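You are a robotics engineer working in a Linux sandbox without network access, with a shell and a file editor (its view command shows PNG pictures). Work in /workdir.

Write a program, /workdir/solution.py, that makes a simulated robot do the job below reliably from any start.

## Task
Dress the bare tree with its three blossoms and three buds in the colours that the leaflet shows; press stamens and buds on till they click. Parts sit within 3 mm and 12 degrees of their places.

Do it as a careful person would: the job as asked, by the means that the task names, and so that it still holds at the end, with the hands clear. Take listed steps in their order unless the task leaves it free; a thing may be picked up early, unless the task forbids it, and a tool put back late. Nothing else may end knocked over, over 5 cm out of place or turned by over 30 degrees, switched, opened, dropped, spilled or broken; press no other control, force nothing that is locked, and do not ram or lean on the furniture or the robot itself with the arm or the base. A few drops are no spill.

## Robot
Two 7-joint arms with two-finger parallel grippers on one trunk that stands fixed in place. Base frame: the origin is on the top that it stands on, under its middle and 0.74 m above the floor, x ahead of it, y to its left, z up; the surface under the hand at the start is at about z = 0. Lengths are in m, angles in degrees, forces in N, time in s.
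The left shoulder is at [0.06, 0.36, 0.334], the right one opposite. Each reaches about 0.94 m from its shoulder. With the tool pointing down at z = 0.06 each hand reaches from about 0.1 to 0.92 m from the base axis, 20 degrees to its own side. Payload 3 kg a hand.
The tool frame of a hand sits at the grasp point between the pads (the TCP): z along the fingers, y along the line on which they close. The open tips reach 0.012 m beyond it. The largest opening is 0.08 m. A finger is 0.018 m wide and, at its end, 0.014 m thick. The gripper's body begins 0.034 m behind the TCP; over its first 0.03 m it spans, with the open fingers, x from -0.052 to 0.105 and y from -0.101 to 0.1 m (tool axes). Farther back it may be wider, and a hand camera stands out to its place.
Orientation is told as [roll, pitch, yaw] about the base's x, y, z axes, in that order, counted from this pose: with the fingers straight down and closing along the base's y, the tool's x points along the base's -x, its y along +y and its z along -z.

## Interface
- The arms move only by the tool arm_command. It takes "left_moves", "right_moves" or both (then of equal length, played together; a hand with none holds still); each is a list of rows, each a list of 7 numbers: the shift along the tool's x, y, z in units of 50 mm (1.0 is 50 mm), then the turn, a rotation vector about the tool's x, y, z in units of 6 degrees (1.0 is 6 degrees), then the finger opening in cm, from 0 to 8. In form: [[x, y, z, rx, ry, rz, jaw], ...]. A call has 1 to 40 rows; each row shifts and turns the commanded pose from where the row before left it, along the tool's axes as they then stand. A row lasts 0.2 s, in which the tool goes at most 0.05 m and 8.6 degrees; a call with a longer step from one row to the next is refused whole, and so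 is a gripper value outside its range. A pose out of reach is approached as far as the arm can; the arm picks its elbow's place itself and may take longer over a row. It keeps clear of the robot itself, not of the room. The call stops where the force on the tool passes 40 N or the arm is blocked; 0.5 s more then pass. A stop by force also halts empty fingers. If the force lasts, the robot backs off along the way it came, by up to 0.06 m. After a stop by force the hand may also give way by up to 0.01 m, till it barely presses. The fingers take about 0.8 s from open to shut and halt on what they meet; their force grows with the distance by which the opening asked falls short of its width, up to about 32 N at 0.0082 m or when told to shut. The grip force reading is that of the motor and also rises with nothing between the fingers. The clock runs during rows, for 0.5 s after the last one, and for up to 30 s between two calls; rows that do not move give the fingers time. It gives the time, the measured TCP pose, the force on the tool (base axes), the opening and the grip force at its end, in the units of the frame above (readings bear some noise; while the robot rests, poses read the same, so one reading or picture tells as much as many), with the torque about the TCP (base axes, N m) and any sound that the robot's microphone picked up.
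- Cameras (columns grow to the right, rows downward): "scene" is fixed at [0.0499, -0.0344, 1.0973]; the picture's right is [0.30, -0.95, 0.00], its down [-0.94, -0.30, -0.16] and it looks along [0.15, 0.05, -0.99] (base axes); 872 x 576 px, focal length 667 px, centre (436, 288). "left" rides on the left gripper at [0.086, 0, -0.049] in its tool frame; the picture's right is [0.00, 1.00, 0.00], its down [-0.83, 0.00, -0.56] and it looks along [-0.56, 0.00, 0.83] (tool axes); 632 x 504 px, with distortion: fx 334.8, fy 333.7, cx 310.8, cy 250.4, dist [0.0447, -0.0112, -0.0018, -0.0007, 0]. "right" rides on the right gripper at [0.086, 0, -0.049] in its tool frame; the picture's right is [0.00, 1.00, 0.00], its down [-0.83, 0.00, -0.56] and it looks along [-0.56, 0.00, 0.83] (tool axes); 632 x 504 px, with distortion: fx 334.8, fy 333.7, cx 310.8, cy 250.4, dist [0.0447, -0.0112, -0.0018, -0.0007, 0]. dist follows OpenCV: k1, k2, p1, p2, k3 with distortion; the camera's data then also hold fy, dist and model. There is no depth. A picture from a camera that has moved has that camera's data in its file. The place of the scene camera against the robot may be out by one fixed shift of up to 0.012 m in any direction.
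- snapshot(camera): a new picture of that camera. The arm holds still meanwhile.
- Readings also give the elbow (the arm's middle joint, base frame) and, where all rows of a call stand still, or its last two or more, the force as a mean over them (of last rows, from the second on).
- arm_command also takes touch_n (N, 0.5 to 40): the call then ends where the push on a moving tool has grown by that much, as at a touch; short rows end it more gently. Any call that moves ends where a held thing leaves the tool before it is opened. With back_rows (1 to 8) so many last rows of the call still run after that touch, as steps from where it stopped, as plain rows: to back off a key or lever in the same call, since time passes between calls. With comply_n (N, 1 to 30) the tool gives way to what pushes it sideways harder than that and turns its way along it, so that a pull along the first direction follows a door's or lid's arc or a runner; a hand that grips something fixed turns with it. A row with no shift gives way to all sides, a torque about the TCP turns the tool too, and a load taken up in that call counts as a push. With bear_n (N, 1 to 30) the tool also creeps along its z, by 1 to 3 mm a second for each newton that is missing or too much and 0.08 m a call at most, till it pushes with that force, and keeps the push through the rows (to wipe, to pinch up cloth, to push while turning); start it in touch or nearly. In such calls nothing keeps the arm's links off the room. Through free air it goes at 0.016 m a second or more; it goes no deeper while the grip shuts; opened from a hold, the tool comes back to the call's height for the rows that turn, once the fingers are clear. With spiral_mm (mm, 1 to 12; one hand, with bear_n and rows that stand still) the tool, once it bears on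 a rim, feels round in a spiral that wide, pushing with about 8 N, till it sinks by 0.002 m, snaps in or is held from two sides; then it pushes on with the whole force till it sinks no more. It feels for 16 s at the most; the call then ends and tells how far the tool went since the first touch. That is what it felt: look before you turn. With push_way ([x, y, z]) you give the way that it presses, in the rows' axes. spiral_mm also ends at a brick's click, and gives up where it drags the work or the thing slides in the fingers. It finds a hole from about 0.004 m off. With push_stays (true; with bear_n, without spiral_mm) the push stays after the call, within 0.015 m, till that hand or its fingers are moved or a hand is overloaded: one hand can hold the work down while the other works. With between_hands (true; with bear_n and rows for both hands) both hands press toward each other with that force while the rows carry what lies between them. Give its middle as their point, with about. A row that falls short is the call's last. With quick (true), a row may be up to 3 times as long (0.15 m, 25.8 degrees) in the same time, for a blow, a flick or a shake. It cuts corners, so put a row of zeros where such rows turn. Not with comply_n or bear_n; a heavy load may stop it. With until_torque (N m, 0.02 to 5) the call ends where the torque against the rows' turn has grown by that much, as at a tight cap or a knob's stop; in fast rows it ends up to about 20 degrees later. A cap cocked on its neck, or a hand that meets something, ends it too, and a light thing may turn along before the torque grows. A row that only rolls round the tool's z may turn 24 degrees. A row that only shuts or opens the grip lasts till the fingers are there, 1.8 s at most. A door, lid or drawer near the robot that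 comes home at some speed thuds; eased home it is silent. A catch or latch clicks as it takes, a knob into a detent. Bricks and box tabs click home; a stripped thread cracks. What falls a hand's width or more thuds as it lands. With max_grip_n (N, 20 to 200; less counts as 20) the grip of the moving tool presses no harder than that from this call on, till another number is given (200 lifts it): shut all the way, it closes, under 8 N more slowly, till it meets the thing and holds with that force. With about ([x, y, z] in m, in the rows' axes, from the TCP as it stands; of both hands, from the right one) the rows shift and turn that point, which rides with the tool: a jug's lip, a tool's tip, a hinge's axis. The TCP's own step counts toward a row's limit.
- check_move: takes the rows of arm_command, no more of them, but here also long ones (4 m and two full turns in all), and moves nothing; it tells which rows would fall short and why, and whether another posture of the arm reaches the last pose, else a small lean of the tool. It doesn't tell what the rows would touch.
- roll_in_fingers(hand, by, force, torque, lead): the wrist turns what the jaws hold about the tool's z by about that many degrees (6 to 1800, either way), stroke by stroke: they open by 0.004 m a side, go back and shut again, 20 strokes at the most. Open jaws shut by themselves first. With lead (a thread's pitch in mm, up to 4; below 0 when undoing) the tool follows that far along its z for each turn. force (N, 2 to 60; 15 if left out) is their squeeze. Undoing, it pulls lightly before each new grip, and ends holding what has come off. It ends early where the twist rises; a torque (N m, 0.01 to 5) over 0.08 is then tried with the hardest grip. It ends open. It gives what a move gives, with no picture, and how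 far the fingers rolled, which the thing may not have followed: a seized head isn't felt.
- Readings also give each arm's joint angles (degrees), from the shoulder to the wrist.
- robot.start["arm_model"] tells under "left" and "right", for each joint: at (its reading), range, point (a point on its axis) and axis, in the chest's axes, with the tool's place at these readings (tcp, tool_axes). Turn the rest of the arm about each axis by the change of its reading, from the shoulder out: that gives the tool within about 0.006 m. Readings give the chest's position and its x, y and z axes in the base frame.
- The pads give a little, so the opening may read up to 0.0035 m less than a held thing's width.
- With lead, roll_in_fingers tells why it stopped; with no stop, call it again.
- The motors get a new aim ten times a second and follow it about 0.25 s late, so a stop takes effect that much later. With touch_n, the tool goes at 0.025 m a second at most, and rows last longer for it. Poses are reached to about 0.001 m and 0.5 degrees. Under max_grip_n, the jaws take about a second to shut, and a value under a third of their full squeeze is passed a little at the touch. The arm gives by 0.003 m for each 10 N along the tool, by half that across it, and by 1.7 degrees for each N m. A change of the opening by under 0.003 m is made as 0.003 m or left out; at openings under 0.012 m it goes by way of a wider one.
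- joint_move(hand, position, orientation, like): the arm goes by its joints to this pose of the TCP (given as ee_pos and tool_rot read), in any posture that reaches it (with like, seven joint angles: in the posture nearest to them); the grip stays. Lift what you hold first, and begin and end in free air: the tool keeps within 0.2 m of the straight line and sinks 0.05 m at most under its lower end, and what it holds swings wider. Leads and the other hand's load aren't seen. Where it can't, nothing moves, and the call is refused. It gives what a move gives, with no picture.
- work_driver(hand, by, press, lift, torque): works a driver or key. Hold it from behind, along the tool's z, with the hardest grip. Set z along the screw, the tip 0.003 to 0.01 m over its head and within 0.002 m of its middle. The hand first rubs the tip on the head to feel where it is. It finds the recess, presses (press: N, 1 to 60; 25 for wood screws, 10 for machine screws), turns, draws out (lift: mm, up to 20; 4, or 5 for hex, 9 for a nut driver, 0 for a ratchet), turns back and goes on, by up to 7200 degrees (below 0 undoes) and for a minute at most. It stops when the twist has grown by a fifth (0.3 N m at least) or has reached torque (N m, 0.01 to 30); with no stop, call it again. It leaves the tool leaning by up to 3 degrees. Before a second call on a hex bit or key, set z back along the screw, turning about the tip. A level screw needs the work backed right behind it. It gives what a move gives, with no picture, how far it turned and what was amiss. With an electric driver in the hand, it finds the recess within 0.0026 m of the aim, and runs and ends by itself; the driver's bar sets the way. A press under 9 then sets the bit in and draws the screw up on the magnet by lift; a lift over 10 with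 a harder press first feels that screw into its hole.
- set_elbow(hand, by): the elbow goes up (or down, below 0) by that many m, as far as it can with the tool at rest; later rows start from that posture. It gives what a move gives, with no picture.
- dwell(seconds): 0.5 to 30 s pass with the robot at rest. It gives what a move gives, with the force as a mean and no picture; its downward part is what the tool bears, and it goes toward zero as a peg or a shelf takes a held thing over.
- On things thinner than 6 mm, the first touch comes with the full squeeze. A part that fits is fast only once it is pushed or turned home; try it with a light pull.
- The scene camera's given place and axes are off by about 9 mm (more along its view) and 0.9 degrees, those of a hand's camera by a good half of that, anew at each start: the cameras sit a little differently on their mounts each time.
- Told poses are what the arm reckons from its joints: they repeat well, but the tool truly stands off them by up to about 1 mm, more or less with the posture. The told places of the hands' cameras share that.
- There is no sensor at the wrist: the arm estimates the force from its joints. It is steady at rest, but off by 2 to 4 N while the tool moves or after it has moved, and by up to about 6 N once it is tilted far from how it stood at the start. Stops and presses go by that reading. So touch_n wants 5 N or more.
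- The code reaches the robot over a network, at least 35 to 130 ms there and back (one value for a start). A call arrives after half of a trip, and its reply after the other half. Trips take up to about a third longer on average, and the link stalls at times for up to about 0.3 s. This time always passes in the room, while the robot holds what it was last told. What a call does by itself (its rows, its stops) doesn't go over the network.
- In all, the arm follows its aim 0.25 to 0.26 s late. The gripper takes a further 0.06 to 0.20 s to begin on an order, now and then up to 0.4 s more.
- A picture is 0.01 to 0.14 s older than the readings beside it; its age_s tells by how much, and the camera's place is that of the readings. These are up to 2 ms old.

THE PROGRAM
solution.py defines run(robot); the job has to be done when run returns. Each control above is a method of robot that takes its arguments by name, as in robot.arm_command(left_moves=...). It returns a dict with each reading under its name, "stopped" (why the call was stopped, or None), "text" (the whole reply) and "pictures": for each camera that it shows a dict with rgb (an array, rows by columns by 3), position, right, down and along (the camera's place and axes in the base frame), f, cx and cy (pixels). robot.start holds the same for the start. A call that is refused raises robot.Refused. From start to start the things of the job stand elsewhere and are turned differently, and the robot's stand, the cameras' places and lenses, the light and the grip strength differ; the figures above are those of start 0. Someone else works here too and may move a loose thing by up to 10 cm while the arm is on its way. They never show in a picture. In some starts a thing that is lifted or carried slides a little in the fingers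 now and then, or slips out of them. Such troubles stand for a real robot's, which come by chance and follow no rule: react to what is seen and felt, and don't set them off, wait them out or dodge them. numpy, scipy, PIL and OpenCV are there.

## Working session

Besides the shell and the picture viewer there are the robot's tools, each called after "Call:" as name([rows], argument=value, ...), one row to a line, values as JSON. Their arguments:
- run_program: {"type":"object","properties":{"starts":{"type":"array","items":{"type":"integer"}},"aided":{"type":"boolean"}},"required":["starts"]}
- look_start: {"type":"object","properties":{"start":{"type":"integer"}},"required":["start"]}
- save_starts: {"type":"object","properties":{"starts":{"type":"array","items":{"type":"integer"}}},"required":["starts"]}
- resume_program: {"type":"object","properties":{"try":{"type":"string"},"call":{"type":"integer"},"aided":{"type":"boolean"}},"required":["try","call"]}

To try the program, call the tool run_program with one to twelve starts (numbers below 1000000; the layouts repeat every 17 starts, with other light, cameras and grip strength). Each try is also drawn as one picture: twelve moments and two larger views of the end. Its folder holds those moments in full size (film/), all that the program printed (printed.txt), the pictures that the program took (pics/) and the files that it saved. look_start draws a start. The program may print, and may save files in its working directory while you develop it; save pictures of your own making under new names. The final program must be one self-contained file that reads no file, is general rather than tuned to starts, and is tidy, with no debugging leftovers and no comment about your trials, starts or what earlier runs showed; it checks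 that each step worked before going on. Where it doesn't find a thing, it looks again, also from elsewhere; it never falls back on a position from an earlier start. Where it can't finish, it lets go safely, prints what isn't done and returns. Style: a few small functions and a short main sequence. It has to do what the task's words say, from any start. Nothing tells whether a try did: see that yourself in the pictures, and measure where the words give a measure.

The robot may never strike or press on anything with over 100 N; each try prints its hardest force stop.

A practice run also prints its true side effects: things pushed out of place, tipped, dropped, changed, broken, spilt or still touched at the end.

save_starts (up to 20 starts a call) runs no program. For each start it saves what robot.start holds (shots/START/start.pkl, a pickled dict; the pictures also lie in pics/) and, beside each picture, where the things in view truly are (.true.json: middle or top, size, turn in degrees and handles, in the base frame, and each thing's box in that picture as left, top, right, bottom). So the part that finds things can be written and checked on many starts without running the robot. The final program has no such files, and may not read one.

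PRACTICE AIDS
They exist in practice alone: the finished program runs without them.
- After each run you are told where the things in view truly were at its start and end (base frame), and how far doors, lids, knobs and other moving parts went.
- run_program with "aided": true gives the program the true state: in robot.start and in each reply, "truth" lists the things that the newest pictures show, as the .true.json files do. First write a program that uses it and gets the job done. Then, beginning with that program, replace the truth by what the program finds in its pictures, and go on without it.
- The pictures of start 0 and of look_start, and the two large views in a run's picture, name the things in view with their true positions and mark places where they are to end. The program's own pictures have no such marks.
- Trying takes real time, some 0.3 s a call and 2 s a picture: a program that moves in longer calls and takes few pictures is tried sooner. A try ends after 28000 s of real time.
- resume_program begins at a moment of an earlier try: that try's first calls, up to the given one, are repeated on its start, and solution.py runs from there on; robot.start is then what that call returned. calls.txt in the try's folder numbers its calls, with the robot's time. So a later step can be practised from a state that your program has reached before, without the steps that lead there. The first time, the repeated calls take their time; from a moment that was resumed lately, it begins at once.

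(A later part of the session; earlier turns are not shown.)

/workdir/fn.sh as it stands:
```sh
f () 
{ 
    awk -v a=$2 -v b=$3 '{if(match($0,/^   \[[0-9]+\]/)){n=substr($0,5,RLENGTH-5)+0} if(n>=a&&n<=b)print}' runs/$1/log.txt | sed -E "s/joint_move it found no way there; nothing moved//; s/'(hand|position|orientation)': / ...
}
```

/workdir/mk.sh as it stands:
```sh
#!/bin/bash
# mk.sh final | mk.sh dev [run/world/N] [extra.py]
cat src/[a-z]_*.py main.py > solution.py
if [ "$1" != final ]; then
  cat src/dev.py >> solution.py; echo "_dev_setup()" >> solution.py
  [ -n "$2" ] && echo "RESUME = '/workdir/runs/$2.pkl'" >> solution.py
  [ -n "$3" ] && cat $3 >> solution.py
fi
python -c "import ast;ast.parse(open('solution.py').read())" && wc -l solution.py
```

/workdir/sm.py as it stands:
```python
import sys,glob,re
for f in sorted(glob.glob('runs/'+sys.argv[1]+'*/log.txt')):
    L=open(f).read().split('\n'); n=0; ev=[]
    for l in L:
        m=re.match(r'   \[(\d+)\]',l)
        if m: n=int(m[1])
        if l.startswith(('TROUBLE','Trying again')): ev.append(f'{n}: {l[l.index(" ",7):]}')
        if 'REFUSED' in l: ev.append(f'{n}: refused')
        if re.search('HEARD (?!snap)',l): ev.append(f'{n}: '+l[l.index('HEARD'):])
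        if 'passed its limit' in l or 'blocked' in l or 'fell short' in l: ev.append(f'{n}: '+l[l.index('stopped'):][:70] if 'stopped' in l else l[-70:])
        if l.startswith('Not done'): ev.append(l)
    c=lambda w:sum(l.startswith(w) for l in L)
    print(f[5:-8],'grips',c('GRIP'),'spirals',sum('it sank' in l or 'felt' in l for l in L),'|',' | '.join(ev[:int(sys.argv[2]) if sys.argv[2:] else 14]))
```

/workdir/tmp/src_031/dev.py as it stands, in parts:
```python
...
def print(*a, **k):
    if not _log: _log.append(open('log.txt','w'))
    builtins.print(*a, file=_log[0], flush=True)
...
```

View /workdir/runs/034_start2004/film.png

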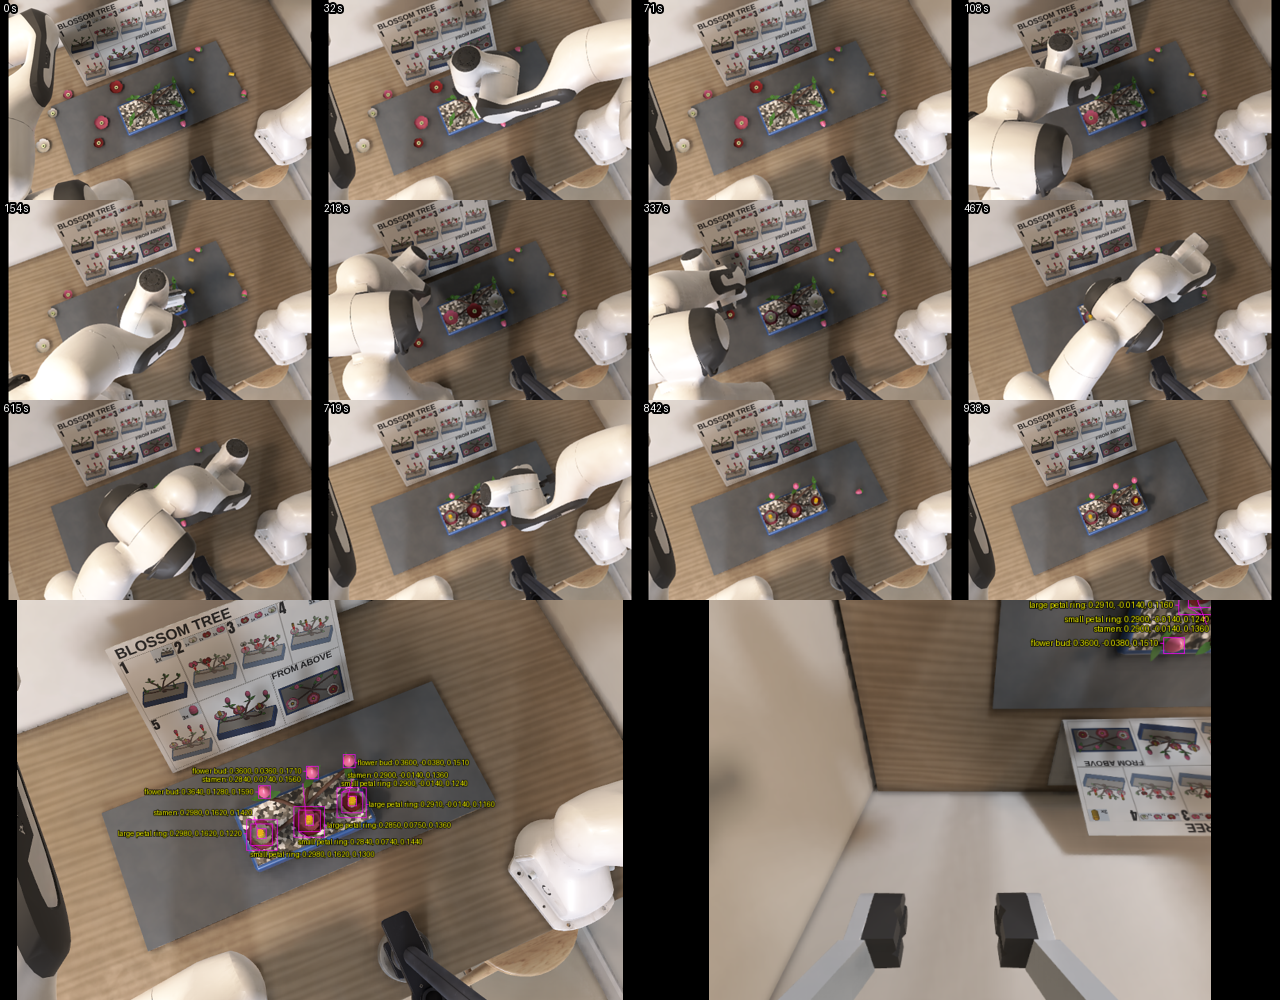

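Call:
run_program(starts=[2007,2008,2009,2010,2011,2012], aided=false)

```text
start 2007: the program ran to its end; ended at 1022 s after 666 calls; force stops 0; side effects: none; picture: runs/035_start2007/film.png
truly, at the start (base frame, m): large petal ring middle [0.311, 0.248, 0.018], turned 148.0 degrees; small petal ring middle [0.09, 0.141, 0.008], turned -110.0 degrees; large petal ring middle [0.481, 0.21, 0.018], turned -18.0 degrees; small petal ring middle [0.479, 0.344, 0.017], turned -79.0 degrees; large petal ring middle [0.216, 0.285, 0.018], turned -40.0 degrees; small petal ring middle [0.293, 0.44, 0.008], turned 18.0 degrees; stamen middle [0.218, -0.08, 0.016], turned -179.0 degrees; flower bud middle [0.227, -0.181, 0.02], turned -2.0 degrees; stamen middle [0.439, 0.141, 0.016], turned -157.0 degrees; flower bud middle [0.206, -0.035, 0.02], turned 124.0 degrees; stamen middle [0.489, -0.004, 0.016], turned -158.0 degrees; flower bud middle [0.172, -0.285, 0.011], turned 31.0 degrees; blossom tree leaflet middle [0.63, 0.02, 0.133], turned -90.0 degrees; grey project board middle [0.35, 0.02, 0.005], turned -90.0 degrees; bare tree middle [0.322, 0.02, 0.087], turned -90.0 degrees
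truly, at the end (base frame, m): large petal ring middle [0.298, 0.112, 0.122], turned 128.0 degrees; small petal ring middle [0.298, 0.112, 0.13], turned 55.0 degrees; large petal ring middle [0.284, 0.024, 0.136], turned -88.0 degrees; small petal ring middle [0.284, 0.024, 0.144], turned -89.0 degrees; large petal ring middle [0.29, -0.063, 0.116], turned 55.0 degrees; small petal ring middle [0.29, -0.064, 0.124], turned -19.0 degrees; stamen middle [0.29, -0.064, 0.136], turned 31.0 degrees; flower bud middle [0.364, 0.078, 0.159], turned 2.0 degrees; stamen middle [0.298, 0.112, 0.142], turned 39.0 degrees; flower bud middle [0.36, -0.088, 0.151], turned 58.0 degrees; stamen middle [0.284, 0.024, 0.156], turned -9.0 degrees; flower bud middle [0.36, -0.014, 0.171], turned 79.0 degrees
Trying again: the pink small ring has slipped out of the fingers.
Trying again: the red small ring did not come up.
Trying again: the yellow stamen has slipped out of the fingers.
Trying again: the yellow stamen has slipped out of the fingers.
The tree is dressed.

start 2008: the program ran to its end; ended at 1254 s after 797 calls; force stops 1, the hardest at 40 N; side effects: none; picture: runs/035_start2008/film.png
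truly, at the start (base frame, m): large petal ring middle [0.346, 0.254, 0.018], turned 14.0 degrees; small petal ring middle [0.214, 0.404, 0.017], turned -143.0 degrees; large petal ring middle [0.476, 0.102, 0.018], turned -74.0 degrees; small petal ring middle [0.281, 0.502, 0.008], turned 109.0 degrees; large petal ring middle [0.17, 0.223, 0.009], turned 14.0 degrees; small petal ring middle [0.625, 0.336, 0.008], turned -113.0 degrees; stamen middle [0.221, -0.287, 0.016], turned -41.0 degrees; flower bud middle [0.449, -0.081, 0.02], turned -65.0 degrees; stamen middle [0.474, -0.282, 0.016], turned -51.0 degrees; flower bud middle [0.185, -0.087, 0.01], turned 177.0 degrees; stamen middle [0.495, -0.109, 0.016], turned 105.0 degrees; flower bud middle [0.217, -0.246, 0.02], turned -111.0 degrees; blossom tree leaflet middle [0.625, 0.054, 0.133], turned -91.0 degrees; grey project board middle [0.35, 0.07, 0.005], turned -90.0 degrees; bare tree middle [0.322, 0.07, 0.087], turned -90.0 degrees
truly, at the end (base frame, m): large petal ring middle [0.298, 0.162, 0.122], turned -86.0 degrees; small petal ring middle [0.298, 0.162, 0.13], turned -88.0 degrees; large petal ring middle [0.284, 0.074, 0.136], turned 132.0 degrees; small petal ring middle [0.284, 0.074, 0.144], turned -21.0 degrees; large petal ring middle [0.291, -0.014, 0.116], turned 56.0 degrees; small petal ring middle [0.29, -0.014, 0.124], turned -17.0 degrees; stamen middle [0.284, 0.074, 0.156], turned -2.0 degrees; flower bud middle [0.36, -0.038, 0.151], turned -26.0 degrees; stamen middle [0.298, 0.162, 0.142], turned -20.0 degrees; flower bud middle [0.36, 0.036, 0.171], turned 167.0 degrees; stamen middle [0.29, -0.014, 0.136], turned -168.0 degrees; flower bud middle [0.364, 0.128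, 0.159], turned -108.0 degrees
Trying again: the white large ring has slipped out of the fingers.
Trying again: the red small ring has slipped out of the fingers.
Trying again: the pink bud did not get down to its spot.
Trying again: the pink bud has slipped out of the fingers.
Trying again: the pink bud has slipped out of the fingers.
Trying again: the pink bud has slipped out of the fingers.
The tree is dressed.

start 2009: the program ran to its end; ended at 947 s after 628 calls; force stops 0; side effects: none; picture: runs/035_start2009/film.png
truly, at the start (base frame, m): large petal ring middle [0.482, -0.004, 0.018], turned -146.0 degrees; small petal ring middle [0.266, 0.275, 0.017], turned 60.0 degrees; large petal ring middle [0.317, 0.452, 0.009], turned 65.0 degrees; small petal ring middle [0.582, 0.317, 0.008], turned 87.0 degrees; large petal ring middle [0.192, 0.185, 0.014], turned 177.0 degrees; small petal ring middle [0.395, 0.267, 0.017], turned -54.0 degrees; stamen middle [0.341, -0.354, 0.016], turned 56.0 degrees; flower bud middle [0.373, -0.33, 0.02], turned -177.0 degrees; stamen middle [0.182, -0.229, 0.011], turned 180.0 degrees; flower bud middle [0.308, -0.202, 0.02], turned 96.0 degrees; stamen middle [0.431, 0.1, 0.016], turned -129.0 degrees; flower bud middle [0.474, -0.236, 0.02], turned -67.0 degrees; blossom tree leaflet middle [0.63, 0.02, 0.133], turned -90.0 degrees; bare tree middle [0.322, 0.02, 0.087], turned -90.0 degrees; grey project board middle [0.35, 0.02, 0.005], turned -90.0 degrees
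truly, at the end (base frame, m): large petal ring middle [0.297, 0.113, 0.122], turned -17.0 degrees; small petal ring middle [0.297, 0.112, 0.13], turned -20.0 degrees; large petal ring middle [0.284, 0.025, 0.136], turned -15.0 degrees; small petal ring middle [0.284, 0.024, 0.144], turned 52.0 degrees; large petal ring middle [0.29, -0.064, 0.116], turned -162.0 degrees; small petal ring middle [0.29, -0.064, 0.124], turned 127.0 degrees; stamen middle [0.29, -0.064, 0.136], turned 160.0 degrees; flower bud middle [0.364, 0.078, 0.159], turned 57.0 degrees; stamen middle [0.298, 0.112, 0.142], turned 67.0 degrees; flower bud middle [0.36, -0.014, 0.171], turned -15.0 degrees; stamen middle [0.284, 0.024, 0.156], turned -39.0 degrees; flower bud middle [0.36, -0.088, 0.151], turned -56.0 degrees
The tree is dressed.

start 2010: the program ran to its end; ended at 1092 s after 670 calls; force stops 0; side effects: none; picture: runs/035_start2010/film.png
truly, at the start (base frame, m): large petal ring middle [0.477, 0.269, 0.018], turned -166.0 degrees; small petal ring middle [0.19, 0.207, 0.011], turned 49.0 degrees; large petal ring middle [0.471, 0.156, 0.018], turned 113.0 degrees; small petal ring middle [0.346, 0.459, 0.012], turned -46.0 degrees; large petal ring middle [0.192, 0.304, 0.015], turned 147.0 degrees; small petal ring middle [0.28, 0.262, 0.017], turned -38.0 degrees; stamen middle [0.298, -0.292, 0.016], turned -118.0 degrees; flower bud middle [0.52, -0.053, 0.01], turned 0.0 degrees; stamen middle [0.187, -0.147, 0.007], turned 112.0 degrees; flower bud middle [0.21, -0.308, 0.019], turned 110.0 degrees; stamen middle [0.224, 0.011, 0.016], turned -129.0 degrees; flower bud middle [0.172, -0.204, 0.011], turned -7.0 degrees; blossom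 tree leaflet middle [0.63, 0.07, 0.133], turned -90.0 degrees; bare tree middle [0.322, 0.07, 0.087], turned -90.0 degrees; grey project board middle [0.35, 0.07, 0.005], turned -90.0 degrees
truly, at the end (base frame, m): large petal ring middle [0.299, 0.162, 0.122], turned -16.0 degrees; small petal ring middle [0.299, 0.162, 0.13], turned 44.0 degrees; large petal ring middle [0.284, 0.074, 0.136], turned 129.0 degrees; small petal ring middle [0.284, 0.074, 0.144], turned -90.0 degrees; large petal ring middle [0.291, -0.014, 0.116], turned 128.0 degrees; small petal ring middle [0.291, -0.014, 0.124], turned -87.0 degrees; stamen middle [0.298, 0.162, 0.142], turned -15.0 degrees; flower bud middle [0.364, 0.128, 0.159], turned -8.0 degrees; stamen middle [0.284, 0.074, 0.156], turned 12.0 degrees; flower bud middle [0.36, 0.036, 0.171], turned 105.0 degrees; stamen middle [0.291, -0.014, 0.136], turned -4.0 degrees; flower bud middle [0.361, -0.038, 0.151], turned 85.0 degrees
Trying again: the pink bud has slipped out of the fingers.
The tree is dressed.

start 2011: the program ran to its end; ended at 899 s after 614 calls; force stops 0; side effects: none; picture: runs/035_start2011/film.png
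truly, at the start (base frame, m): large petal ring middle [0.35, 0.18, 0.018], turned -90.0 degrees; small petal ring middle [0.24, 0.308, 0.017], turned -73.0 degrees; large petal ring middle [0.293, 0.411, 0.009], turned 98.0 degrees; small petal ring middle [0.437, 0.081, 0.017], turned 94.0 degrees; large petal ring middle [0.173, -0.13, 0.009], turned 44.0 degrees; small petal ring middle [0.396, 0.401, 0.008], turned -108.0 degrees; stamen middle [0.402, -0.201, 0.016], turned 5.0 degrees; flower bud middle [0.426, -0.121, 0.02], turned -44.0 degrees; stamen middle [0.474, -0.29, 0.016], turned 180.0 degrees; flower bud middle [0.266, -0.401, 0.02], turned 166.0 degrees; stamen middle [0.38, -0.426, 0.007], turned 148.0 degrees; flower bud middle [0.267, -0.349, 0.02], turned -40.0 degrees; blossom tree leaflet middle [0.632, 0.017, 0.133], turned -90.0 degrees; bare tree middle [0.322, -0.03, 0.087], turned -90.0 degrees; grey project board middle [0.35, -0.03, 0.005], turned -90.0 degrees
truly, at the end (base frame, m): large petal ring middle [0.298, 0.062, 0.122], turned -14.0 degrees; small petal ring middle [0.299, 0.062, 0.13], turned -23.0 degrees; large petal ring middle [0.284, -0.026, 0.136], turned 54.0 degrees; small petal ring middle [0.284, -0.026, 0.144], turned 54.0 degrees; large petal ring middle [0.29, -0.114, 0.116], turned -161.0 degrees; small petal ring middle [0.29, -0.114, 0.124], turned 127.0 degrees; stamen middle [0.29, -0.114, 0.136], turned -21.0 degrees; flower bud middle [0.36, -0.138, 0.151], turned -40.0 degrees; stamen middle [0.299, 0.062, 0.142], turned 51.0 degrees; flower bud middle [0.36, -0.064, 0.171], turned 65.0 degrees; stamen middle [0.284, -0.026, 0.156], turned 33.0 degrees; flower bud middle [0.365, 0.028, 0.159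], turned 94.0 degrees
Trying again: the white large ring has slipped in the fingers.
Trying again: the pink bud has slipped out of the fingers.
The tree is dressed.

start 2012: the program ran to its end; ended at 1078 s after 739 calls; force stops 0; side effects: none; picture: runs/035_start2012/film.png
truly, at the start (base frame, m): large petal ring middle [0.319, 0.514, 0.009], turned 125.0 degrees; small petal ring middle [0.493, 0.315, 0.017], turned -71.0 degrees; large petal ring middle [0.096, 0.231, 0.009], turned -135.0 degrees; small petal ring middle [0.423, 0.462, 0.01], turned 30.0 degrees; large petal ring middle [0.166, 0.462, 0.009], turned 21.0 degrees; small petal ring middle [0.367, 0.364, 0.017], turned 137.0 degrees; stamen middle [0.494, -0.026, 0.016], turned -105.0 degrees; flower bud middle [0.379, -0.159, 0.019], turned 97.0 degrees; stamen middle [0.288, -0.305, 0.016], turned -137.0 degrees; flower bud middle [0.525, -0.224, 0.011], turned -164.0 degrees; stamen middle [0.446, -0.055, 0.016], turned -119.0 degrees; flower bud middle [0.21, -0.299, 0.019], turned 133.0 degrees; blossom tree leaflet middle [0.63, 0.07, 0.133], turned -90.0 degrees; bare tree middle [0.322, 0.07, 0.087], turned -90.0 degrees; grey project board middle [0.35, 0.07, 0.005], turned -90.0 degrees
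truly, at the end (base frame, m): large petal ring middle [0.299, 0.162, 0.122], turned -160.0 degrees; small petal ring middle [0.298, 0.162, 0.13], turned -19.0 degrees; large petal ring middle [0.284, 0.074, 0.136], turned -15.0 degrees; small petal ring middle [0.284, 0.074, 0.144], turned -162.0 degrees; large petal ring middle [0.29, -0.014, 0.116], turned 126.0 degrees; small petal ring middle [0.29, -0.014, 0.124], turned 127.0 degrees; stamen middle [0.284, 0.074, 0.156], turned 48.0 degrees; flower bud middle [0.364, 0.128, 0.159], turned 56.0 degrees; stamen middle [0.298, 0.162, 0.142], turned -65.0 degrees; flower bud middle [0.36, 0.036, 0.171], turned -83.0 degrees; stamen middle [0.29, -0.014, 0.136], turned 22.0 degrees; flower bud middle [0.36, -0.038, 0.151], turned 21.0 degrees
Trying again: the yellow stamen has moved.
The tree is dressed.
```

```bash
cd /workdir && mkdir -p tmp/src_035 && cp src/*.py main.py solution.py tmp/src_035/ && ls runs/035_start2008 runs/035_start2008/film; ls runs/035_start2008/pics | wc -l; cat runs/035_start2008/printed.txt; grep -n -i -E "stop|force|limit" runs/035_start2008/calls.txt | head; head -3 runs/035_start2008/calls.txt; ls runs/035_start2008/pics | tail -5; cat sheetp.py
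```

```text
runs/035_start2008:
calls.txt
film
film.png
pics
printed.txt
solution.py

runs/035_start2008/film:
00_0s.png
01_36s.png
02_87s.png
03_128s.png
04_201s.png
05_283s.png
06_435s.png
07_605s.png
08_745s.png
09_877s.png
10_1079s.png
11_1254s.png
308
Trying again: the white large ring has slipped out of the fingers.
Trying again: the red small ring has slipped out of the fingers.
Trying again: the pink bud did not get down to its spot.
Trying again: the pink bud has slipped out of the fingers.
Trying again: the pink bud has slipped out of the fingers.
Trying again: the pink bud has slipped out of the fingers.
The tree is dressed.
1 1.8 s arm_command
2 3.8 s arm_command
3 5.6 s joint_move
842_right.png
850_right.json
850_right.png
857_right.json
857_right.png
from lib import *
import sys
folder=sys.argv[1]; a,b=map(int,sys.argv[2:4]); S=saved(folder,a,b); sc=float(sys.argv[4]) if sys.argv[4:] else 0.5
ims=[]
for n,h,d in S:
    im=cv2.resize(np.ascontiguousarray(d['rgb'][...,::-1]),None,fx=sc,fy=sc,interpolation=cv2.INTER_AREA); cv2.putText(im,f"{n} {h[0]} {np.round(d['position'],2)}",(3,14),0,0.45,(0,255,255),1); ims.append(im)
c=int(1300//ims[0].shape[1])
while len(ims)%c: ims.append(ims[0]*0)
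cv2.imwrite('tmp/sheet.png',np.vstack([np.hstack(ims[k:k+c]) for k in range(0,len(ims),c)]))
```

```bash
cd /workdir && awk '$2>800{printf "%s:%s%s ", $1, substr($4,1,1), ($4=="arm_command"? "(" sprintf("%.1f",$2-p) ")":"")} {p=$2}' runs/035_start2008/calls.txt | fold -w 220; echo; python - <<'E'
import json,glob,os,numpy as np
for f in sorted(glob.glob('runs/035_start2008/pics/*.json'),key=lambda f:int(os.path.basename(f).split('_')[0])):
    n=int(os.path.basename(f).split('_')[0])
    if n>560:
        d=json.load(open(f)); print(os.path.basename(f)[:-5],np.round(d['position'],2),np.round(d['along'],1),end=' | ')
print(d.keys())
E
```

```text
516:a(0.8) 517:a(0.8) 518:a(0.8) 519:a(1.0) 520:a(1.4) 521:s 522:a(1.8) 523:j 524:j 525:s 526:a(2.6) 527:a(1.0) 528:a(1.0) 529:j 530:a(1.2) 531:a(1.6) 532:a(1.0) 533:a(1.6) 534:j 535:s 536:j 537:s 538:a(1.7) 539:j 540:s 
541:a(2.7) 542:a(1.0) 543:a(1.2) 544:j 545:j 546:j 547:j 548:j 549:a(1.1) 550:a(1.4) 551:j 552:s 553:j 554:s 555:a(1.7) 556:j 557:j 558:s 559:a(2.8) 560:a(1.2) 561:a(1.2) 562:j 563:j 564:j 565:a(1.1) 566:a(1.9) 567:a(1.0
) 568:a(1.6) 569:j 570:s 571:j 572:s 573:a(1.4) 574:j 575:j 576:j 577:s 578:a(2.8) 579:a(1.3) 580:a(2.1) 581:j 582:j 583:j 584:j 585:j 586:j 587:j 588:s 589:a(1.9) 590:a(2.6) 591:a(0.8) 592:a(0.8) 593:a(0.8) 594:a(0.9) 5
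95:a(1.0) 596:a(1.3) 597:s 598:j 599:j 600:j 601:s 602:j 603:s 604:a(3.4) 605:j 606:j 607:s 608:a(2.6) 609:a(1.3) 610:a(0.9) 611:j 612:j 613:j 614:j 615:j 616:j 617:j 618:j 619:j 620:j 621:j 622:a(1.1) 623:a(1.7) 624:a(0
.9) 625:a(1.7) 626:j 627:s 628:j 629:s 630:a(1.6) 631:j 632:s 633:a(2.6) 634:a(1.2) 635:a(1.0) 636:j 637:j 638:j 639:j 640:j 641:a(1.2) 642:a(1.6) 643:a(1.0) 644:a(1.7) 645:j 646:s 647:j 648:s 649:a(1.6) 650:j 651:j 652:
s 653:a(2.9) 654:a(1.0) 655:a(2.1) 656:j 657:j 658:s 659:j 660:s 661:a(1.8) 662:j 663:j 664:j 665:s 666:a(2.6) 667:a(1.0) 668:a(1.0) 669:j 670:j 671:j 672:j 673:s 674:j 675:s 676:a(1.6) 677:j 678:j 679:s 680:a(2.6) 681:a
(1.1) 682:a(1.0) 683:j 684:j 685:j 686:s 687:j 688:s 689:a(1.6) 690:j 691:s 692:a(2.7) 693:a(1.1) 694:a(1.0) 695:j 696:j 697:j 698:a(1.2) 699:a(1.6) 700:a(1.0) 701:a(1.6) 702:j 703:s 704:j 705:s 706:a(2.9) 707:j 708:s 70
9:a(2.6) 710:a(1.2) 711:a(1.0) 712:j 713:j 714:j 715:j 716:a(1.2) 717:a(1.6) 718:a(1.2) 719:a(1.6) 720:j 721:s 722:j 723:s 724:a(1.8) 725:j 726:s 727:a(2.6) 728:a(1.0) 729:a(1.2) 730:j 731:j 732:j 733:a(1.2) 734:a(2.0) 7
35:a(1.0) 736:a(1.6) 737:j 738:s 739:j 740:s 741:a(1.2) 742:j 743:s 744:a(2.8) 745:a(1.2) 746:a(2.0) 747:j 748:j 749:j 750:j 751:j 752:s 753:a(1.9) 754:a(2.4) 755:a(4.2) 756:a(0.8) 757:a(1.0) 758:a(1.4) 759:s 760:a(2.3) 
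761:j 762:j 763:s 764:a(2.6) 765:a(1.0) 766:a(1.0) 767:j 768:j 769:j 770:j 771:a(1.3) 772:a(1.7) 773:a(1.0) 774:a(1.6) 775:j 776:s 777:j 778:s 779:a(1.7) 780:j 781:s 782:a(2.9) 783:a(1.2) 784:a(2.0) 785:j 786:j 787:j 788
:j 789:s 790:a(1.9) 791:a(2.0) 792:a(2.2) 793:a(0.8) 794:a(1.0) 795:a(1.4) 796:s 797:j 
565_right [0.36 0.04 0.23] [-0.5 -0.3 -0.8] | 574_right [0.36 0.03 0.24] [-0.4 -0.3 -0.9] | 578_right [ 0.21 -0.26  0.16] [-0.  -0.1 -1. ] | 588_right [ 0.26 -0.28  0.18] [ 0.1  0.2 -1. ] | 591_right [ 0.37 -0.25  0.17] [-0.5 -0.  -0.9] | 594_right [ 0.28 -0.26  0.17] [-0.   0.3 -1. ] | 606_right [ 0.29 -0.24  0.18] [ 0.2 -0.1 -1. ] | 608_right [ 0.4  -0.31  0.16] [-0.4  0.3 -0.9] | 612_right [ 0.46 -0.25  0.08] [-0.9 -0.  -0.5] | 625_right [ 0.39 -0.3   0.17] [-0.4  0.3 -0.9] | 627_right [ 0.3  -0.21  0.19] [ 0.1 -0.2 -1. ] | 632_left [ 0.37 -0.18  0.13] [-0.4 -0.4 -0.8] | 643_left [0.33 0.21 0.25] [ 0.2 -0.5 -0.8] | 652_left [0.33 0.21 0.25] [ 0.2 -0.5 -0.8] | 657_right [ 0.25 -0.14  0.15] [-0.4  0.3 -0.9] | 659_right [ 0.12 -0.14  0.16] [ 0.4  0.3 -0.9] | 663_right [ 0.24 -0.09  0.14] [-0.2  0.  -1. ] | 684_right [ 0.29 -0.22  0.17] [ 0.5 -0.2 -0.9] | 686_right [ 0.39 -0.29  0.18] [-0.1  0.2 -1. ] | 689_right [ 0.35 -0.25  0.17] [ 0.1  0.3 -1. ] | 703_right [ 0.37 -0.33  0.17] [-0.1  0.5 -0.9] | 705_right [ 0.32 -0.22  0.19] [ 0.2 -0.2 -1. ] | 709_right [ 0.36 -0.34  0.13] [ 0.   0.6 -0.8] | 715_right [ 0.39 -0.3   0.17] [-0.1  0.5 -0.9] | 717_right [ 0.29 -0.21  0.17] [ 0.5 -0.  -0.9] | 723_left [ 0.41 -0.11  0.08] [-0.3 -0.8 -0.5] | 731_right [ 0.41 -0.29  0.16] [-0.3  0.4 -0.9] | 733_right [ 0.33 -0.2   0.18] [ 0.2 -0.1 -1. ] | 737_right [ 0.41 -0.11  0.08] [-0.4 -0.8 -0.5] | 744_right [ 0.43 -0.28  0.17] [-0.4  0.3 -0.9] | 746_right [ 0.32 -0.22  0.18] [ 0.2 -0.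  -1. ] | 750_right [ 0.47 -0.26  0.08] [-0.9  0.1 -0.5] | 762_right [ 0.39 -0.28  0.19] [-0.2  0.2 -1. ] | 764_right [ 0.28 -0.25  0.17] [ 0.5  0.  -0.9] | 767_right [ 0.41 -0.32  0.12] [-0.3  0.5 -0.8] | 780_right [ 0.38 -0.29  0.18] [-0.1  0.2 -1. ] | 782_right [ 0.35 -0.17  0.17] [ 0.1 -0.5 -0.9] | 786_right [ 0.43 -0.35  0.08] [-0.5  0.7 -0.5] | 798_right [ 0.39 -0.28  0.19] [-0.2  0.2 -1. ] | 800_right [ 0.28 -0.22  0.17] [ 0.5 -0.2 -0.9] | 803_right [ 0.44 -0.26  0.13] [-0.6  0.1 -0.8] | 812_right [0.43 0.08 0.26] [-0.5 -0.3 -0.8] | 819_right [0.43 0.08 0.27] [-0.4 -0.2 -0.9] | 823_right [ 0.45 -0.2   0.08] [ 0.   0.9 -0.5] | 837_right [ 0.41 -0.25  0.19] [-0.   0.3 -1. ] | 839_right [ 0.34 -0.15  0.17] [ 0.4 -0.3 -0.9] | 842_right [ 0.49 -0.22  0.13] [-0.6  0.1 -0.8] | 850_right [0.42 0.03 0.24] [-0.4 -0.4 -0.8] | 857_right [0.42 0.03 0.24] [-0.4 -0.4 -0.8] | dict_keys(['position', 'right', 'down', 'along', 'f', 'cx', 'cy', 'fy', 'dist', 'model', 'age_s'])
```

```bash
cd /workdir && bash mk.sh dev && cat src/dev.py
```

```text
1894 solution.py


import pickle, time
np.set_printoptions(suppress=True, precision=4, linewidth=200)
import builtins
_log=[]
def print(*a, **k):
    if not _log: _log.append(open('log.txt','w'))
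    builtins.print(*a, file=_log[0], flush=True)
class Spy:
    def __init__(s, robot):
        s.r = robot; s.start = {**robot.start, 'arm_model': robot.start.get('arm_model') or pickle.load(open('/workdir/shots/%d/start.pkl' % (int(os.getcwd().split('start')[-1]) % 17), 'rb'))['arm_model']}; s.Refused = robot.Refused; s.D = []; s.n = 0; s.last = robot.start; s.tag=''; s.truth=robot.start.get('truth')
    def __getattr__(s, name):
        f = getattr(s.r, name)
        def call(**kw):
            try: o = f(**kw)
            except s.Refused as e:
                s.n += 1; print(f'   [{s.n}] REFUSED', name, str(e)[:200], {k: np.round(v, 3).tolist() if k != 'hand' else v for k, v in kw.items() if 'moves' not in k}); raise
            s.n += 1
            if s.n > 1100: raise SystemError('too long')
            if name == 'snapshot':
                h = kw['camera']; s.truth = o.get('truth')
                s.D.append(dict(n=s.n, h=h, pic=o['pictures'][h], truth=o.get('truth'), tag=s.tag, state={k: v for k, v in s.last.items() if k not in ('pictures', 'text', 'truth', 'arm_model')}))
            elif 't' in o:
                s.last = o
                h = kw.get('hand') or ('left' if 'left_moves' in kw else 'right')
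                extra = ''
                if name == 'joint_move':
                    extra = f"err {np.linalg.norm(np.array(o[h+'_ee_pos'])-kw['position'])*1000:.1f} dq {np.abs(np.array(o[h+'_joint angles'])-kw['like']).max():.1f} J {np.round(o[h+'_joint angles']).astype(int).tolist()}"
                print(f"   [{s.n}] t={o['t']} {name[:5]} {h} {o[h+'_ee_pos']} {o[h+'_tool_rot']} F{o[h+'_ft_force']} w={o[h+'_width']} {extra} {(o['stopped'] or '')[:90]} {'HEARD '+str(o['heard']) if 'heard' in o else ''}")
            return o
        return call
    def save(s): pickle.dump(s.D, open('D.pkl', 'wb'))

import os
RESUME = None
def _pose(p): return None if p is None else (p.p, p.R)
def _kind(n): return {k.name: k for k in (LARGE, SMALL, STAMEN, BUD)}[n]
def keep(robot, w, jobs):
    job = lambda j: (j.peg, j.kind.name, j.colour)
    d = dict(poses={k: _pose(getattr(w, k)) for k in ('pot', 'board', 'panel')}, seats=w.seats, marks=w.marks, jobs=[job(j) for j in jobs], done=[job(j) for j in w.done],
             loose=[(p.kind.name, p.colour, _pose(p.pose), p.sure) for p in w.loose], arms=[(a.mount, a.gains, _pose(a.aim), a.jaw) for a in w.arms])
    os.makedirs('world', exist_ok=True); pickle.dump(d, open(f'world/{robot.n}.pkl', 'wb')); print('KEPT', robot.n)
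def restore(w, path=None):
    path = path or RESUME
    if not path: return None
    d = pickle.load(open(path, 'rb')); job = lambda j: Job(j[0], _kind(j[1]), j[2])
    for k, v in d['poses'].items(): setattr(w, k, Pose(*v))
    w.seats, w.marks, w.done = d['seats'], d['marks'], [job(j) for j in d['done']]
    w.loose = [Part(_kind(n), c, Pose(*p), s) for n, c, p, s in d['loose']]
    for a, (a.mount, a.gains, aim, a.jaw) in zip(w.arms, d['arms']): a.aim = Pose(*aim)
    return [job(j) for j in d['jobs']]


def _trace(name, show):
    f = globals()[name]
    def g(*a, **k):
        r = f(*a, **k); t = show(r, *a)
        if t: print(t)
        return r
    globals()[name] = g
_mm = lambda v: np.round(np.asarray(v) * 1000, 1)
_last = {}
def _dev_setup():
    global print
    _trace('fit_part', lambda r, *a: _last.update(pose=r[0], support=round(float(r[1]), 2)))
    _trace('measure', lambda r, p, seen: f"measure {seen[0]} {_last.get('support')} " + (f'{r.middle} {r.pose.axis}' if r else 'None'))
    _trace('still_there', lambda r, arm, part: f"still there {part} {r} {_mm(_last['pose'].p - part.pose.p)} {_last['support']}")
    _trace('sits', lambda r, w, job, p: f"sits {job} {r} {_mm(_last['pose'].p - w.seated(job).pose.p)} {_last['support']}")
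    _trace('in_fingers', lambda r, arm, p: f"in fingers {arm.load} was {_mm(arm.load.pose.p)} is {_mm(r.p)} {np.round(np.degrees(r.axis[:2]), 1)} {_last['support']}")
    _trace('track', lambda r, p, pot, m: f"track {_mm(r.p - pot.p)} {np.round(Rotation.from_matrix(pot.R.T @ r.R).as_rotvec(degrees=True), 2)}")
    _trace('fit_board', lambda r, *a: f'board {r[0].p} {r[1]:.2f}')
    _trace('study_tree', lambda r, w, arm: f'tree {arm.name} {arm.mount} {w.pot.p}')
    _trace('list_loose', lambda r, w, p: 'LOOSE ' + ', '.join(f'{p} {p.middle[:2].round(2)}' for p in w.loose))
    _trace('thread', lambda r, arm, job, home: f'threaded {_mm(arm.pose.p - home.p)}')
    take0, dress0, set_up0, run0 = take, dress, set_up, run
    def take1(world, part, grip):
        print('GRIP', part, part.pose.p, part.pose.axis, grip.arm.name, 'regrips', grip.regrips, 'cost', round(grip.cost)); return take0(world, part, grip)
    def set_up1(world):
        _last['jobs'] = restore(world) or set_up0(world); print('JOBS', [str(j) for j in _last['jobs']]); return _last['jobs']
    def dress1(world, job):
        robot = world.arms[0].robot; robot.tag = str(job); keep(robot, world, _last['jobs']); print('JOB', job)
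        dress0(world, job); print('RESULT', job, job in world.done)
    def run1(robot):
        robot = Spy(robot)
        try: run0(robot)
        finally: robot.save()
    globals().update(take=take1, dress=dress1, set_up=set_up1, run=run1)
```

Call:
run_program(starts=[2008,2010,2003], aided=true)

```text
start 2008: the program ran to its end; ended at 1083 s after 707 calls; force stops 0; side effects: none; picture: runs/036_start2008/film.png
truly, at the start (base frame, m): large petal ring middle [0.346, 0.254, 0.018], turned 14.0 degrees; small petal ring middle [0.214, 0.404, 0.017], turned -143.0 degrees; large petal ring middle [0.476, 0.102, 0.018], turned -74.0 degrees; small petal ring middle [0.281, 0.502, 0.008], turned 109.0 degrees; large petal ring middle [0.17, 0.223, 0.009], turned 14.0 degrees; small petal ring middle [0.625, 0.336, 0.008], turned -113.0 degrees; stamen middle [0.221, -0.287, 0.016], turned -41.0 degrees; flower bud middle [0.449, -0.081, 0.02], turned -65.0 degrees; stamen middle [0.474, -0.282, 0.016], turned -51.0 degrees; flower bud middle [0.185, -0.087, 0.01], turned 177.0 degrees; stamen middle [0.495, -0.109, 0.016], turned 105.0 degrees; flower bud middle [0.217, -0.246, 0.02], turned -111.0 degrees; blossom tree leaflet middle [0.625, 0.054, 0.133], turned -91.0 degrees; grey project board middle [0.35, 0.07, 0.005], turned -90.0 degrees; bare tree middle [0.322, 0.07, 0.087], turned -90.0 degrees
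truly, at the end (base frame, m): large petal ring middle [0.298, 0.161, 0.122], turned -89.0 degrees; small petal ring middle [0.299, 0.162, 0.13], turned -166.0 degrees; large petal ring middle [0.284, 0.074, 0.136], turned -159.0 degrees; small petal ring middle [0.284, 0.074, 0.144], turned 54.0 degrees; large petal ring middle [0.291, -0.014, 0.116], turned 128.0 degrees; small petal ring middle [0.291, -0.014, 0.124], turned 128.0 degrees; stamen middle [0.29, -0.014, 0.136], turned -9.0 degrees; flower bud middle [0.36, 0.036, 0.171], turned -49.0 degrees; stamen middle [0.298, 0.162, 0.142], turned 21.0 degrees; flower bud middle [0.36, -0.038, 0.151], turned -110.0 degrees; stamen middle [0.284, 0.074, 0.156], turned 148.0 degrees; flower bud middle [0.364, 0.128, 0.159], turned 60.0 degrees

start 2010: the program ran to its end; ended at 1200 s after 782 calls; force stops 0; side effects: none; picture: runs/036_start2010/film.png
truly, at the start (base frame, m): large petal ring middle [0.477, 0.269, 0.018], turned -166.0 degrees; small petal ring middle [0.19, 0.207, 0.011], turned 49.0 degrees; large petal ring middle [0.471, 0.156, 0.018], turned 113.0 degrees; small petal ring middle [0.346, 0.459, 0.012], turned -46.0 degrees; large petal ring middle [0.192, 0.304, 0.015], turned 147.0 degrees; small petal ring middle [0.28, 0.262, 0.017], turned -38.0 degrees; stamen middle [0.298, -0.292, 0.016], turned -118.0 degrees; flower bud middle [0.52, -0.053, 0.01], turned 0.0 degrees; stamen middle [0.187, -0.147, 0.007], turned 112.0 degrees; flower bud middle [0.21, -0.308, 0.019], turned 110.0 degrees; stamen middle [0.224, 0.011, 0.016], turned -129.0 degrees; flower bud middle [0.172, -0.204, 0.011], turned -7.0 degrees; blossom tree leaflet middle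 [0.63, 0.07, 0.133], turned -90.0 degrees; bare tree middle [0.322, 0.07, 0.087], turned -90.0 degrees; grey project board middle [0.35, 0.07, 0.005], turned -90.0 degrees
truly, at the end (base frame, m): large petal ring middle [0.298, 0.162, 0.122], turned 54.0 degrees; small petal ring middle [0.298, 0.162, 0.13], turned 123.0 degrees; large petal ring middle [0.284, 0.074, 0.136], turned 128.0 degrees; small petal ring middle [0.284, 0.074, 0.144], turned -18.0 degrees; large petal ring middle [0.29, -0.014, 0.116], turned -85.0 degrees; small petal ring middle [0.29, -0.013, 0.124], turned -87.0 degrees; stamen middle [0.298, 0.162, 0.142], turned 47.0 degrees; flower bud middle [0.36, 0.036, 0.171], turned -104.0 degrees; stamen middle [0.284, 0.074, 0.156], turned 158.0 degrees; flower bud middle [0.364, 0.128, 0.159], turned 64.0 degrees; stamen middle [0.245, 0.007, 0.02], turned -34.0 degrees; flower bud middle [0.36, -0.038, 0.151], turned -165.0 degrees

start 2003: the program ran to its end; ended at 1043 s after 674 calls; force stops 1, the hardest at 40 N; side effects: none; picture: runs/036_start2003/film.png
truly, at the start (base frame, m): large petal ring middle [0.35, 0.28, 0.018], turned -90.0 degrees; small petal ring middle [0.311, 0.461, 0.01], turned 145.0 degrees; large petal ring middle [0.397, 0.498, 0.009], turned 123.0 degrees; small petal ring middle [0.218, 0.23, 0.017], turned 104.0 degrees; large petal ring middle [0.189, 0.402, 0.013], turned 97.0 degrees; small petal ring middle [0.467, 0.25, 0.017], turned -148.0 degrees; stamen middle [0.171, -0.127, 0.007], turned -111.0 degrees; flower bud middle [0.451, -0.3, 0.019], turned -160.0 degrees; stamen middle [0.201, -0.144, 0.016], turned 103.0 degrees; flower bud middle [0.398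, -0.304, 0.019], turned 104.0 degrees; stamen middle [0.457, -0.246, 0.016], turned -110.0 degrees; flower bud middle [0.213, 0.011, 0.019], turned 125.0 degrees; blossom tree leaflet middle [0.615, 0.093, 0.133], turned -91.0 degrees; bare tree middle [0.322, 0.07, 0.087], turned -90.0 degrees; grey project board middle [0.35, 0.07, 0.005], turned -90.0 degrees
truly, at the end (base frame, m): large petal ring middle [0.298, 0.161, 0.122], turned -161.0 degrees; small petal ring middle [0.298, 0.161, 0.13], turned -20.0 degrees; large petal ring middle [0.284, 0.073, 0.136], turned 55.0 degrees; small petal ring middle [0.284, 0.073, 0.144], turned 48.0 degrees; large petal ring middle [0.29, -0.015, 0.116], turned -161.0 degrees; small petal ring middle [0.29, -0.014, 0.124], turned -164.0 degrees; stamen middle [0.29, -0.014, 0.136], turned -43.0 degrees; flower bud middle [0.36, 0.036, 0.171], turned 178.0 degrees; stamen middle [0.284, 0.074, 0.156], turned 18.0 degrees; flower bud middle [0.36, -0.038, 0.151], turned 25.0 degrees; stamen middle [0.298, 0.162, 0.142], turned -54.0 degrees; flower bud middle [0.364, 0.128, 0.159], turned 4.0 degrees
```

```bash
cd /workdir && python sm.py 036 30; . ./fn.sh; grep -n "JOB\|RESULT" runs/036_start2010/log.txt | tail -22; grep -n "passed its limit" -B14 -A8 runs/036_start2003/log.txt | cut -c1-230
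```

```text
036_start2003 grips 27 spirals 3 | 84:  the left arm stopped on its way. | 86:  the red large ring has slipped out of the fingers. | 139: stopped in row 11 (left hand): the force on the tool passed its limit  | 301: HEARD thud | 301:  the yellow stamen has slipped out of the fingers.
036_start2008 grips 29 spirals 5 | 64:  the pink large ring has slipped in the fingers. | 161: refused | 163: refused | 380:  the yellow stamen did not get down to its spot. | 562: HEARD thud | 562:  the pink bud has slipped out of the fingers. | 672:  the pink bud has moved.
036_start2010 grips 25 spirals 0 | 392:  the yellow stamen did not come up. | 396:  no hand can take the yellow stamen. | 592:  the fingers missed the pink bud. | 601:  no hand can take the pink bud. | 612:  the pink bud has slipped out of the fingers. | Not done: yellow stamen on peg 3.
143:JOB white small ring on peg 1
203:RESULT white small ring on peg 1 True
205:JOB pink small ring on peg 2
254:RESULT pink small ring on peg 2 True
256:JOB red small ring on peg 3
287:RESULT red small ring on peg 3 True
289:JOB yellow stamen on peg 1
341:RESULT yellow stamen on peg 1 True
343:JOB yellow stamen on peg 2
414:RESULT yellow stamen on peg 2 True
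416:JOB yellow stamen on peg 3
464:RESULT yellow stamen on peg 3 False
466:JOB pink bud on peg 4
539:RESULT pink bud on peg 4 True
541:JOB pink bud on peg 5
609:RESULT pink bud on peg 5 True
611:JOB pink bud on peg 6
694:RESULT pink bud on peg 6 True
696:JOB yellow stamen on peg 3
734:RESULT yellow stamen on peg 3 False
736:JOB yellow stamen on peg 3
773:RESULT yellow stamen on peg 3 False
120-   [129] t=184.6 arm_c left [0.2832, 0.0738, 0.2005] [0.0, -0.7, -65.0] F[-0.6, 0.4, -1.6] w=0.067   
121-track [-0.3 -0.1 -0.1] [-0.   -0.07 -0.01]
122-sits red large ring on peg 2 True [-0.6 -0.5 -0.2] 0.87
123-RESULT red large ring on peg 2 True
124-KEPT 130
125-JOB white large ring on peg 3
126-   [131] t=187.0 joint left [0.2426, 0.2561, 0.1572] [1.4, 33.5, -60.1] F[-1.1, -1.6, -0.7] w=0.067 err 0.6 dq 0.8 J [40, -21, -1, 169, -14, 64, -11]  
127-   [132] t=188.5 joint left [0.2222, 0.3462, 0.0749] [0.5, 50.0, -59.4] F[-0.4, -0.4, 0.2] w=0.067 err 0.4 dq 4.3 J [32, 3, -5, 169, -30, 56, -5]  
128-   [134] t=192.0 joint left [0.2038, 0.4795, 0.0564] [0.1, 64.9, 80.1] F[-2.4, -0.6, 2.0] w=0.067 err 0.1 dq 1.9 J [-59, 22, 1, 152, 21, 70, 3]  
129-measure white large ring 0.95 [0.1885 0.4016 0.0128] [-0.4045  0.0145  0.9144]
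130-GRIP white large ring [0.1922 0.4015 0.0045] [-0.4045  0.0145  0.9144] left regrips 1 cost 136
131-   [136] t=194.1 arm_c left [0.2039, 0.4795, 0.0564] [0.1, 64.9, 80.0] F[-2.4, -0.3, 2.6] w=0.0698   
132-   [137] t=196.5 joint left [0.2072, 0.401, 0.0665] [-0.2, 52.0, -2.2] F[-2.2, 0.2, 0.7] w=0.0698 err 0.2 dq 0.9 J [-8, 9, 0, 164, -9, 59, -2]  
133-still there white large ring True [ 0.2 -0.1  0.1] 0.94
134:   [139] t=199.7 arm_c left [0.1853, 0.401, 0.0223] [-0.1, 51.9, -2.0] F[-1.8, 0.3, 0.7] w=0.0698  stopped in row 11 (left hand): the force on the tool passed its limit at 40 N (the reading 
135-   [140] t=201.5 arm_c left [0.1853, 0.4009, 0.0223] [-0.1, 51.8, -1.9] F[-1.7, -0.1, 0.8] w=0.0549   
136-   [141] t=202.5 arm_c left [0.1928, 0.4023, 0.0359] [-0.2, 51.8, -2.0] F[-2.9, -0.4, 0.1] w=0.0549   
137-   [142] t=205.1 joint left [0.2367, 0.3741, 0.0517] [2.2, 59.6, 21.3] F[-3.6, -0.5, 0.2] w=0.0549 err 0.4 dq 0.2 J [-12, 20, 1, 154, 7, 66, 2]  
138-   [143] t=206.4 joint left [0.2753, 0.3389, 0.0556] [1.2, 69.5, 43.7] F[-3.3, 0.2, 2.7] w=0.0549 err 0.4 dq 1.8 J [-17, 26, 2, 146, 25, 76, 4]  
139-   [144] t=207.5 joint left [0.3252, 0.3185, 0.0621] [0.0, 78.1, 60.0] F[-3.7, -1.0, 2.7] w=0.0549 err 0.7 dq 0.9 J [-24, 32, 4, 141, 38, 83, 7]  
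140-   [145] t=208.8 arm_c left [0.3198, 0.3103, 0.0557] [-0.1, 78.1, 59.8] F[-2.2, -0.3, 3.3] w=0.0549   
141-   [146] t=210.5 arm_c left [0.3204, 0.3105, 0.0507] [-0.2, 78.1, 59.8] F[-3.1, -1.3, 4.2] w=0.0549  stopped in row 5 (left hand): the force on the tool changed by as much as was asked; the c 
142-   [147] t=211.6 arm_c left [0.3204, 0.3105, 0.0507] [-0.1, 78.1, 59.9] F[-2.9, -1.4, 4.1] w=0.0667   
```

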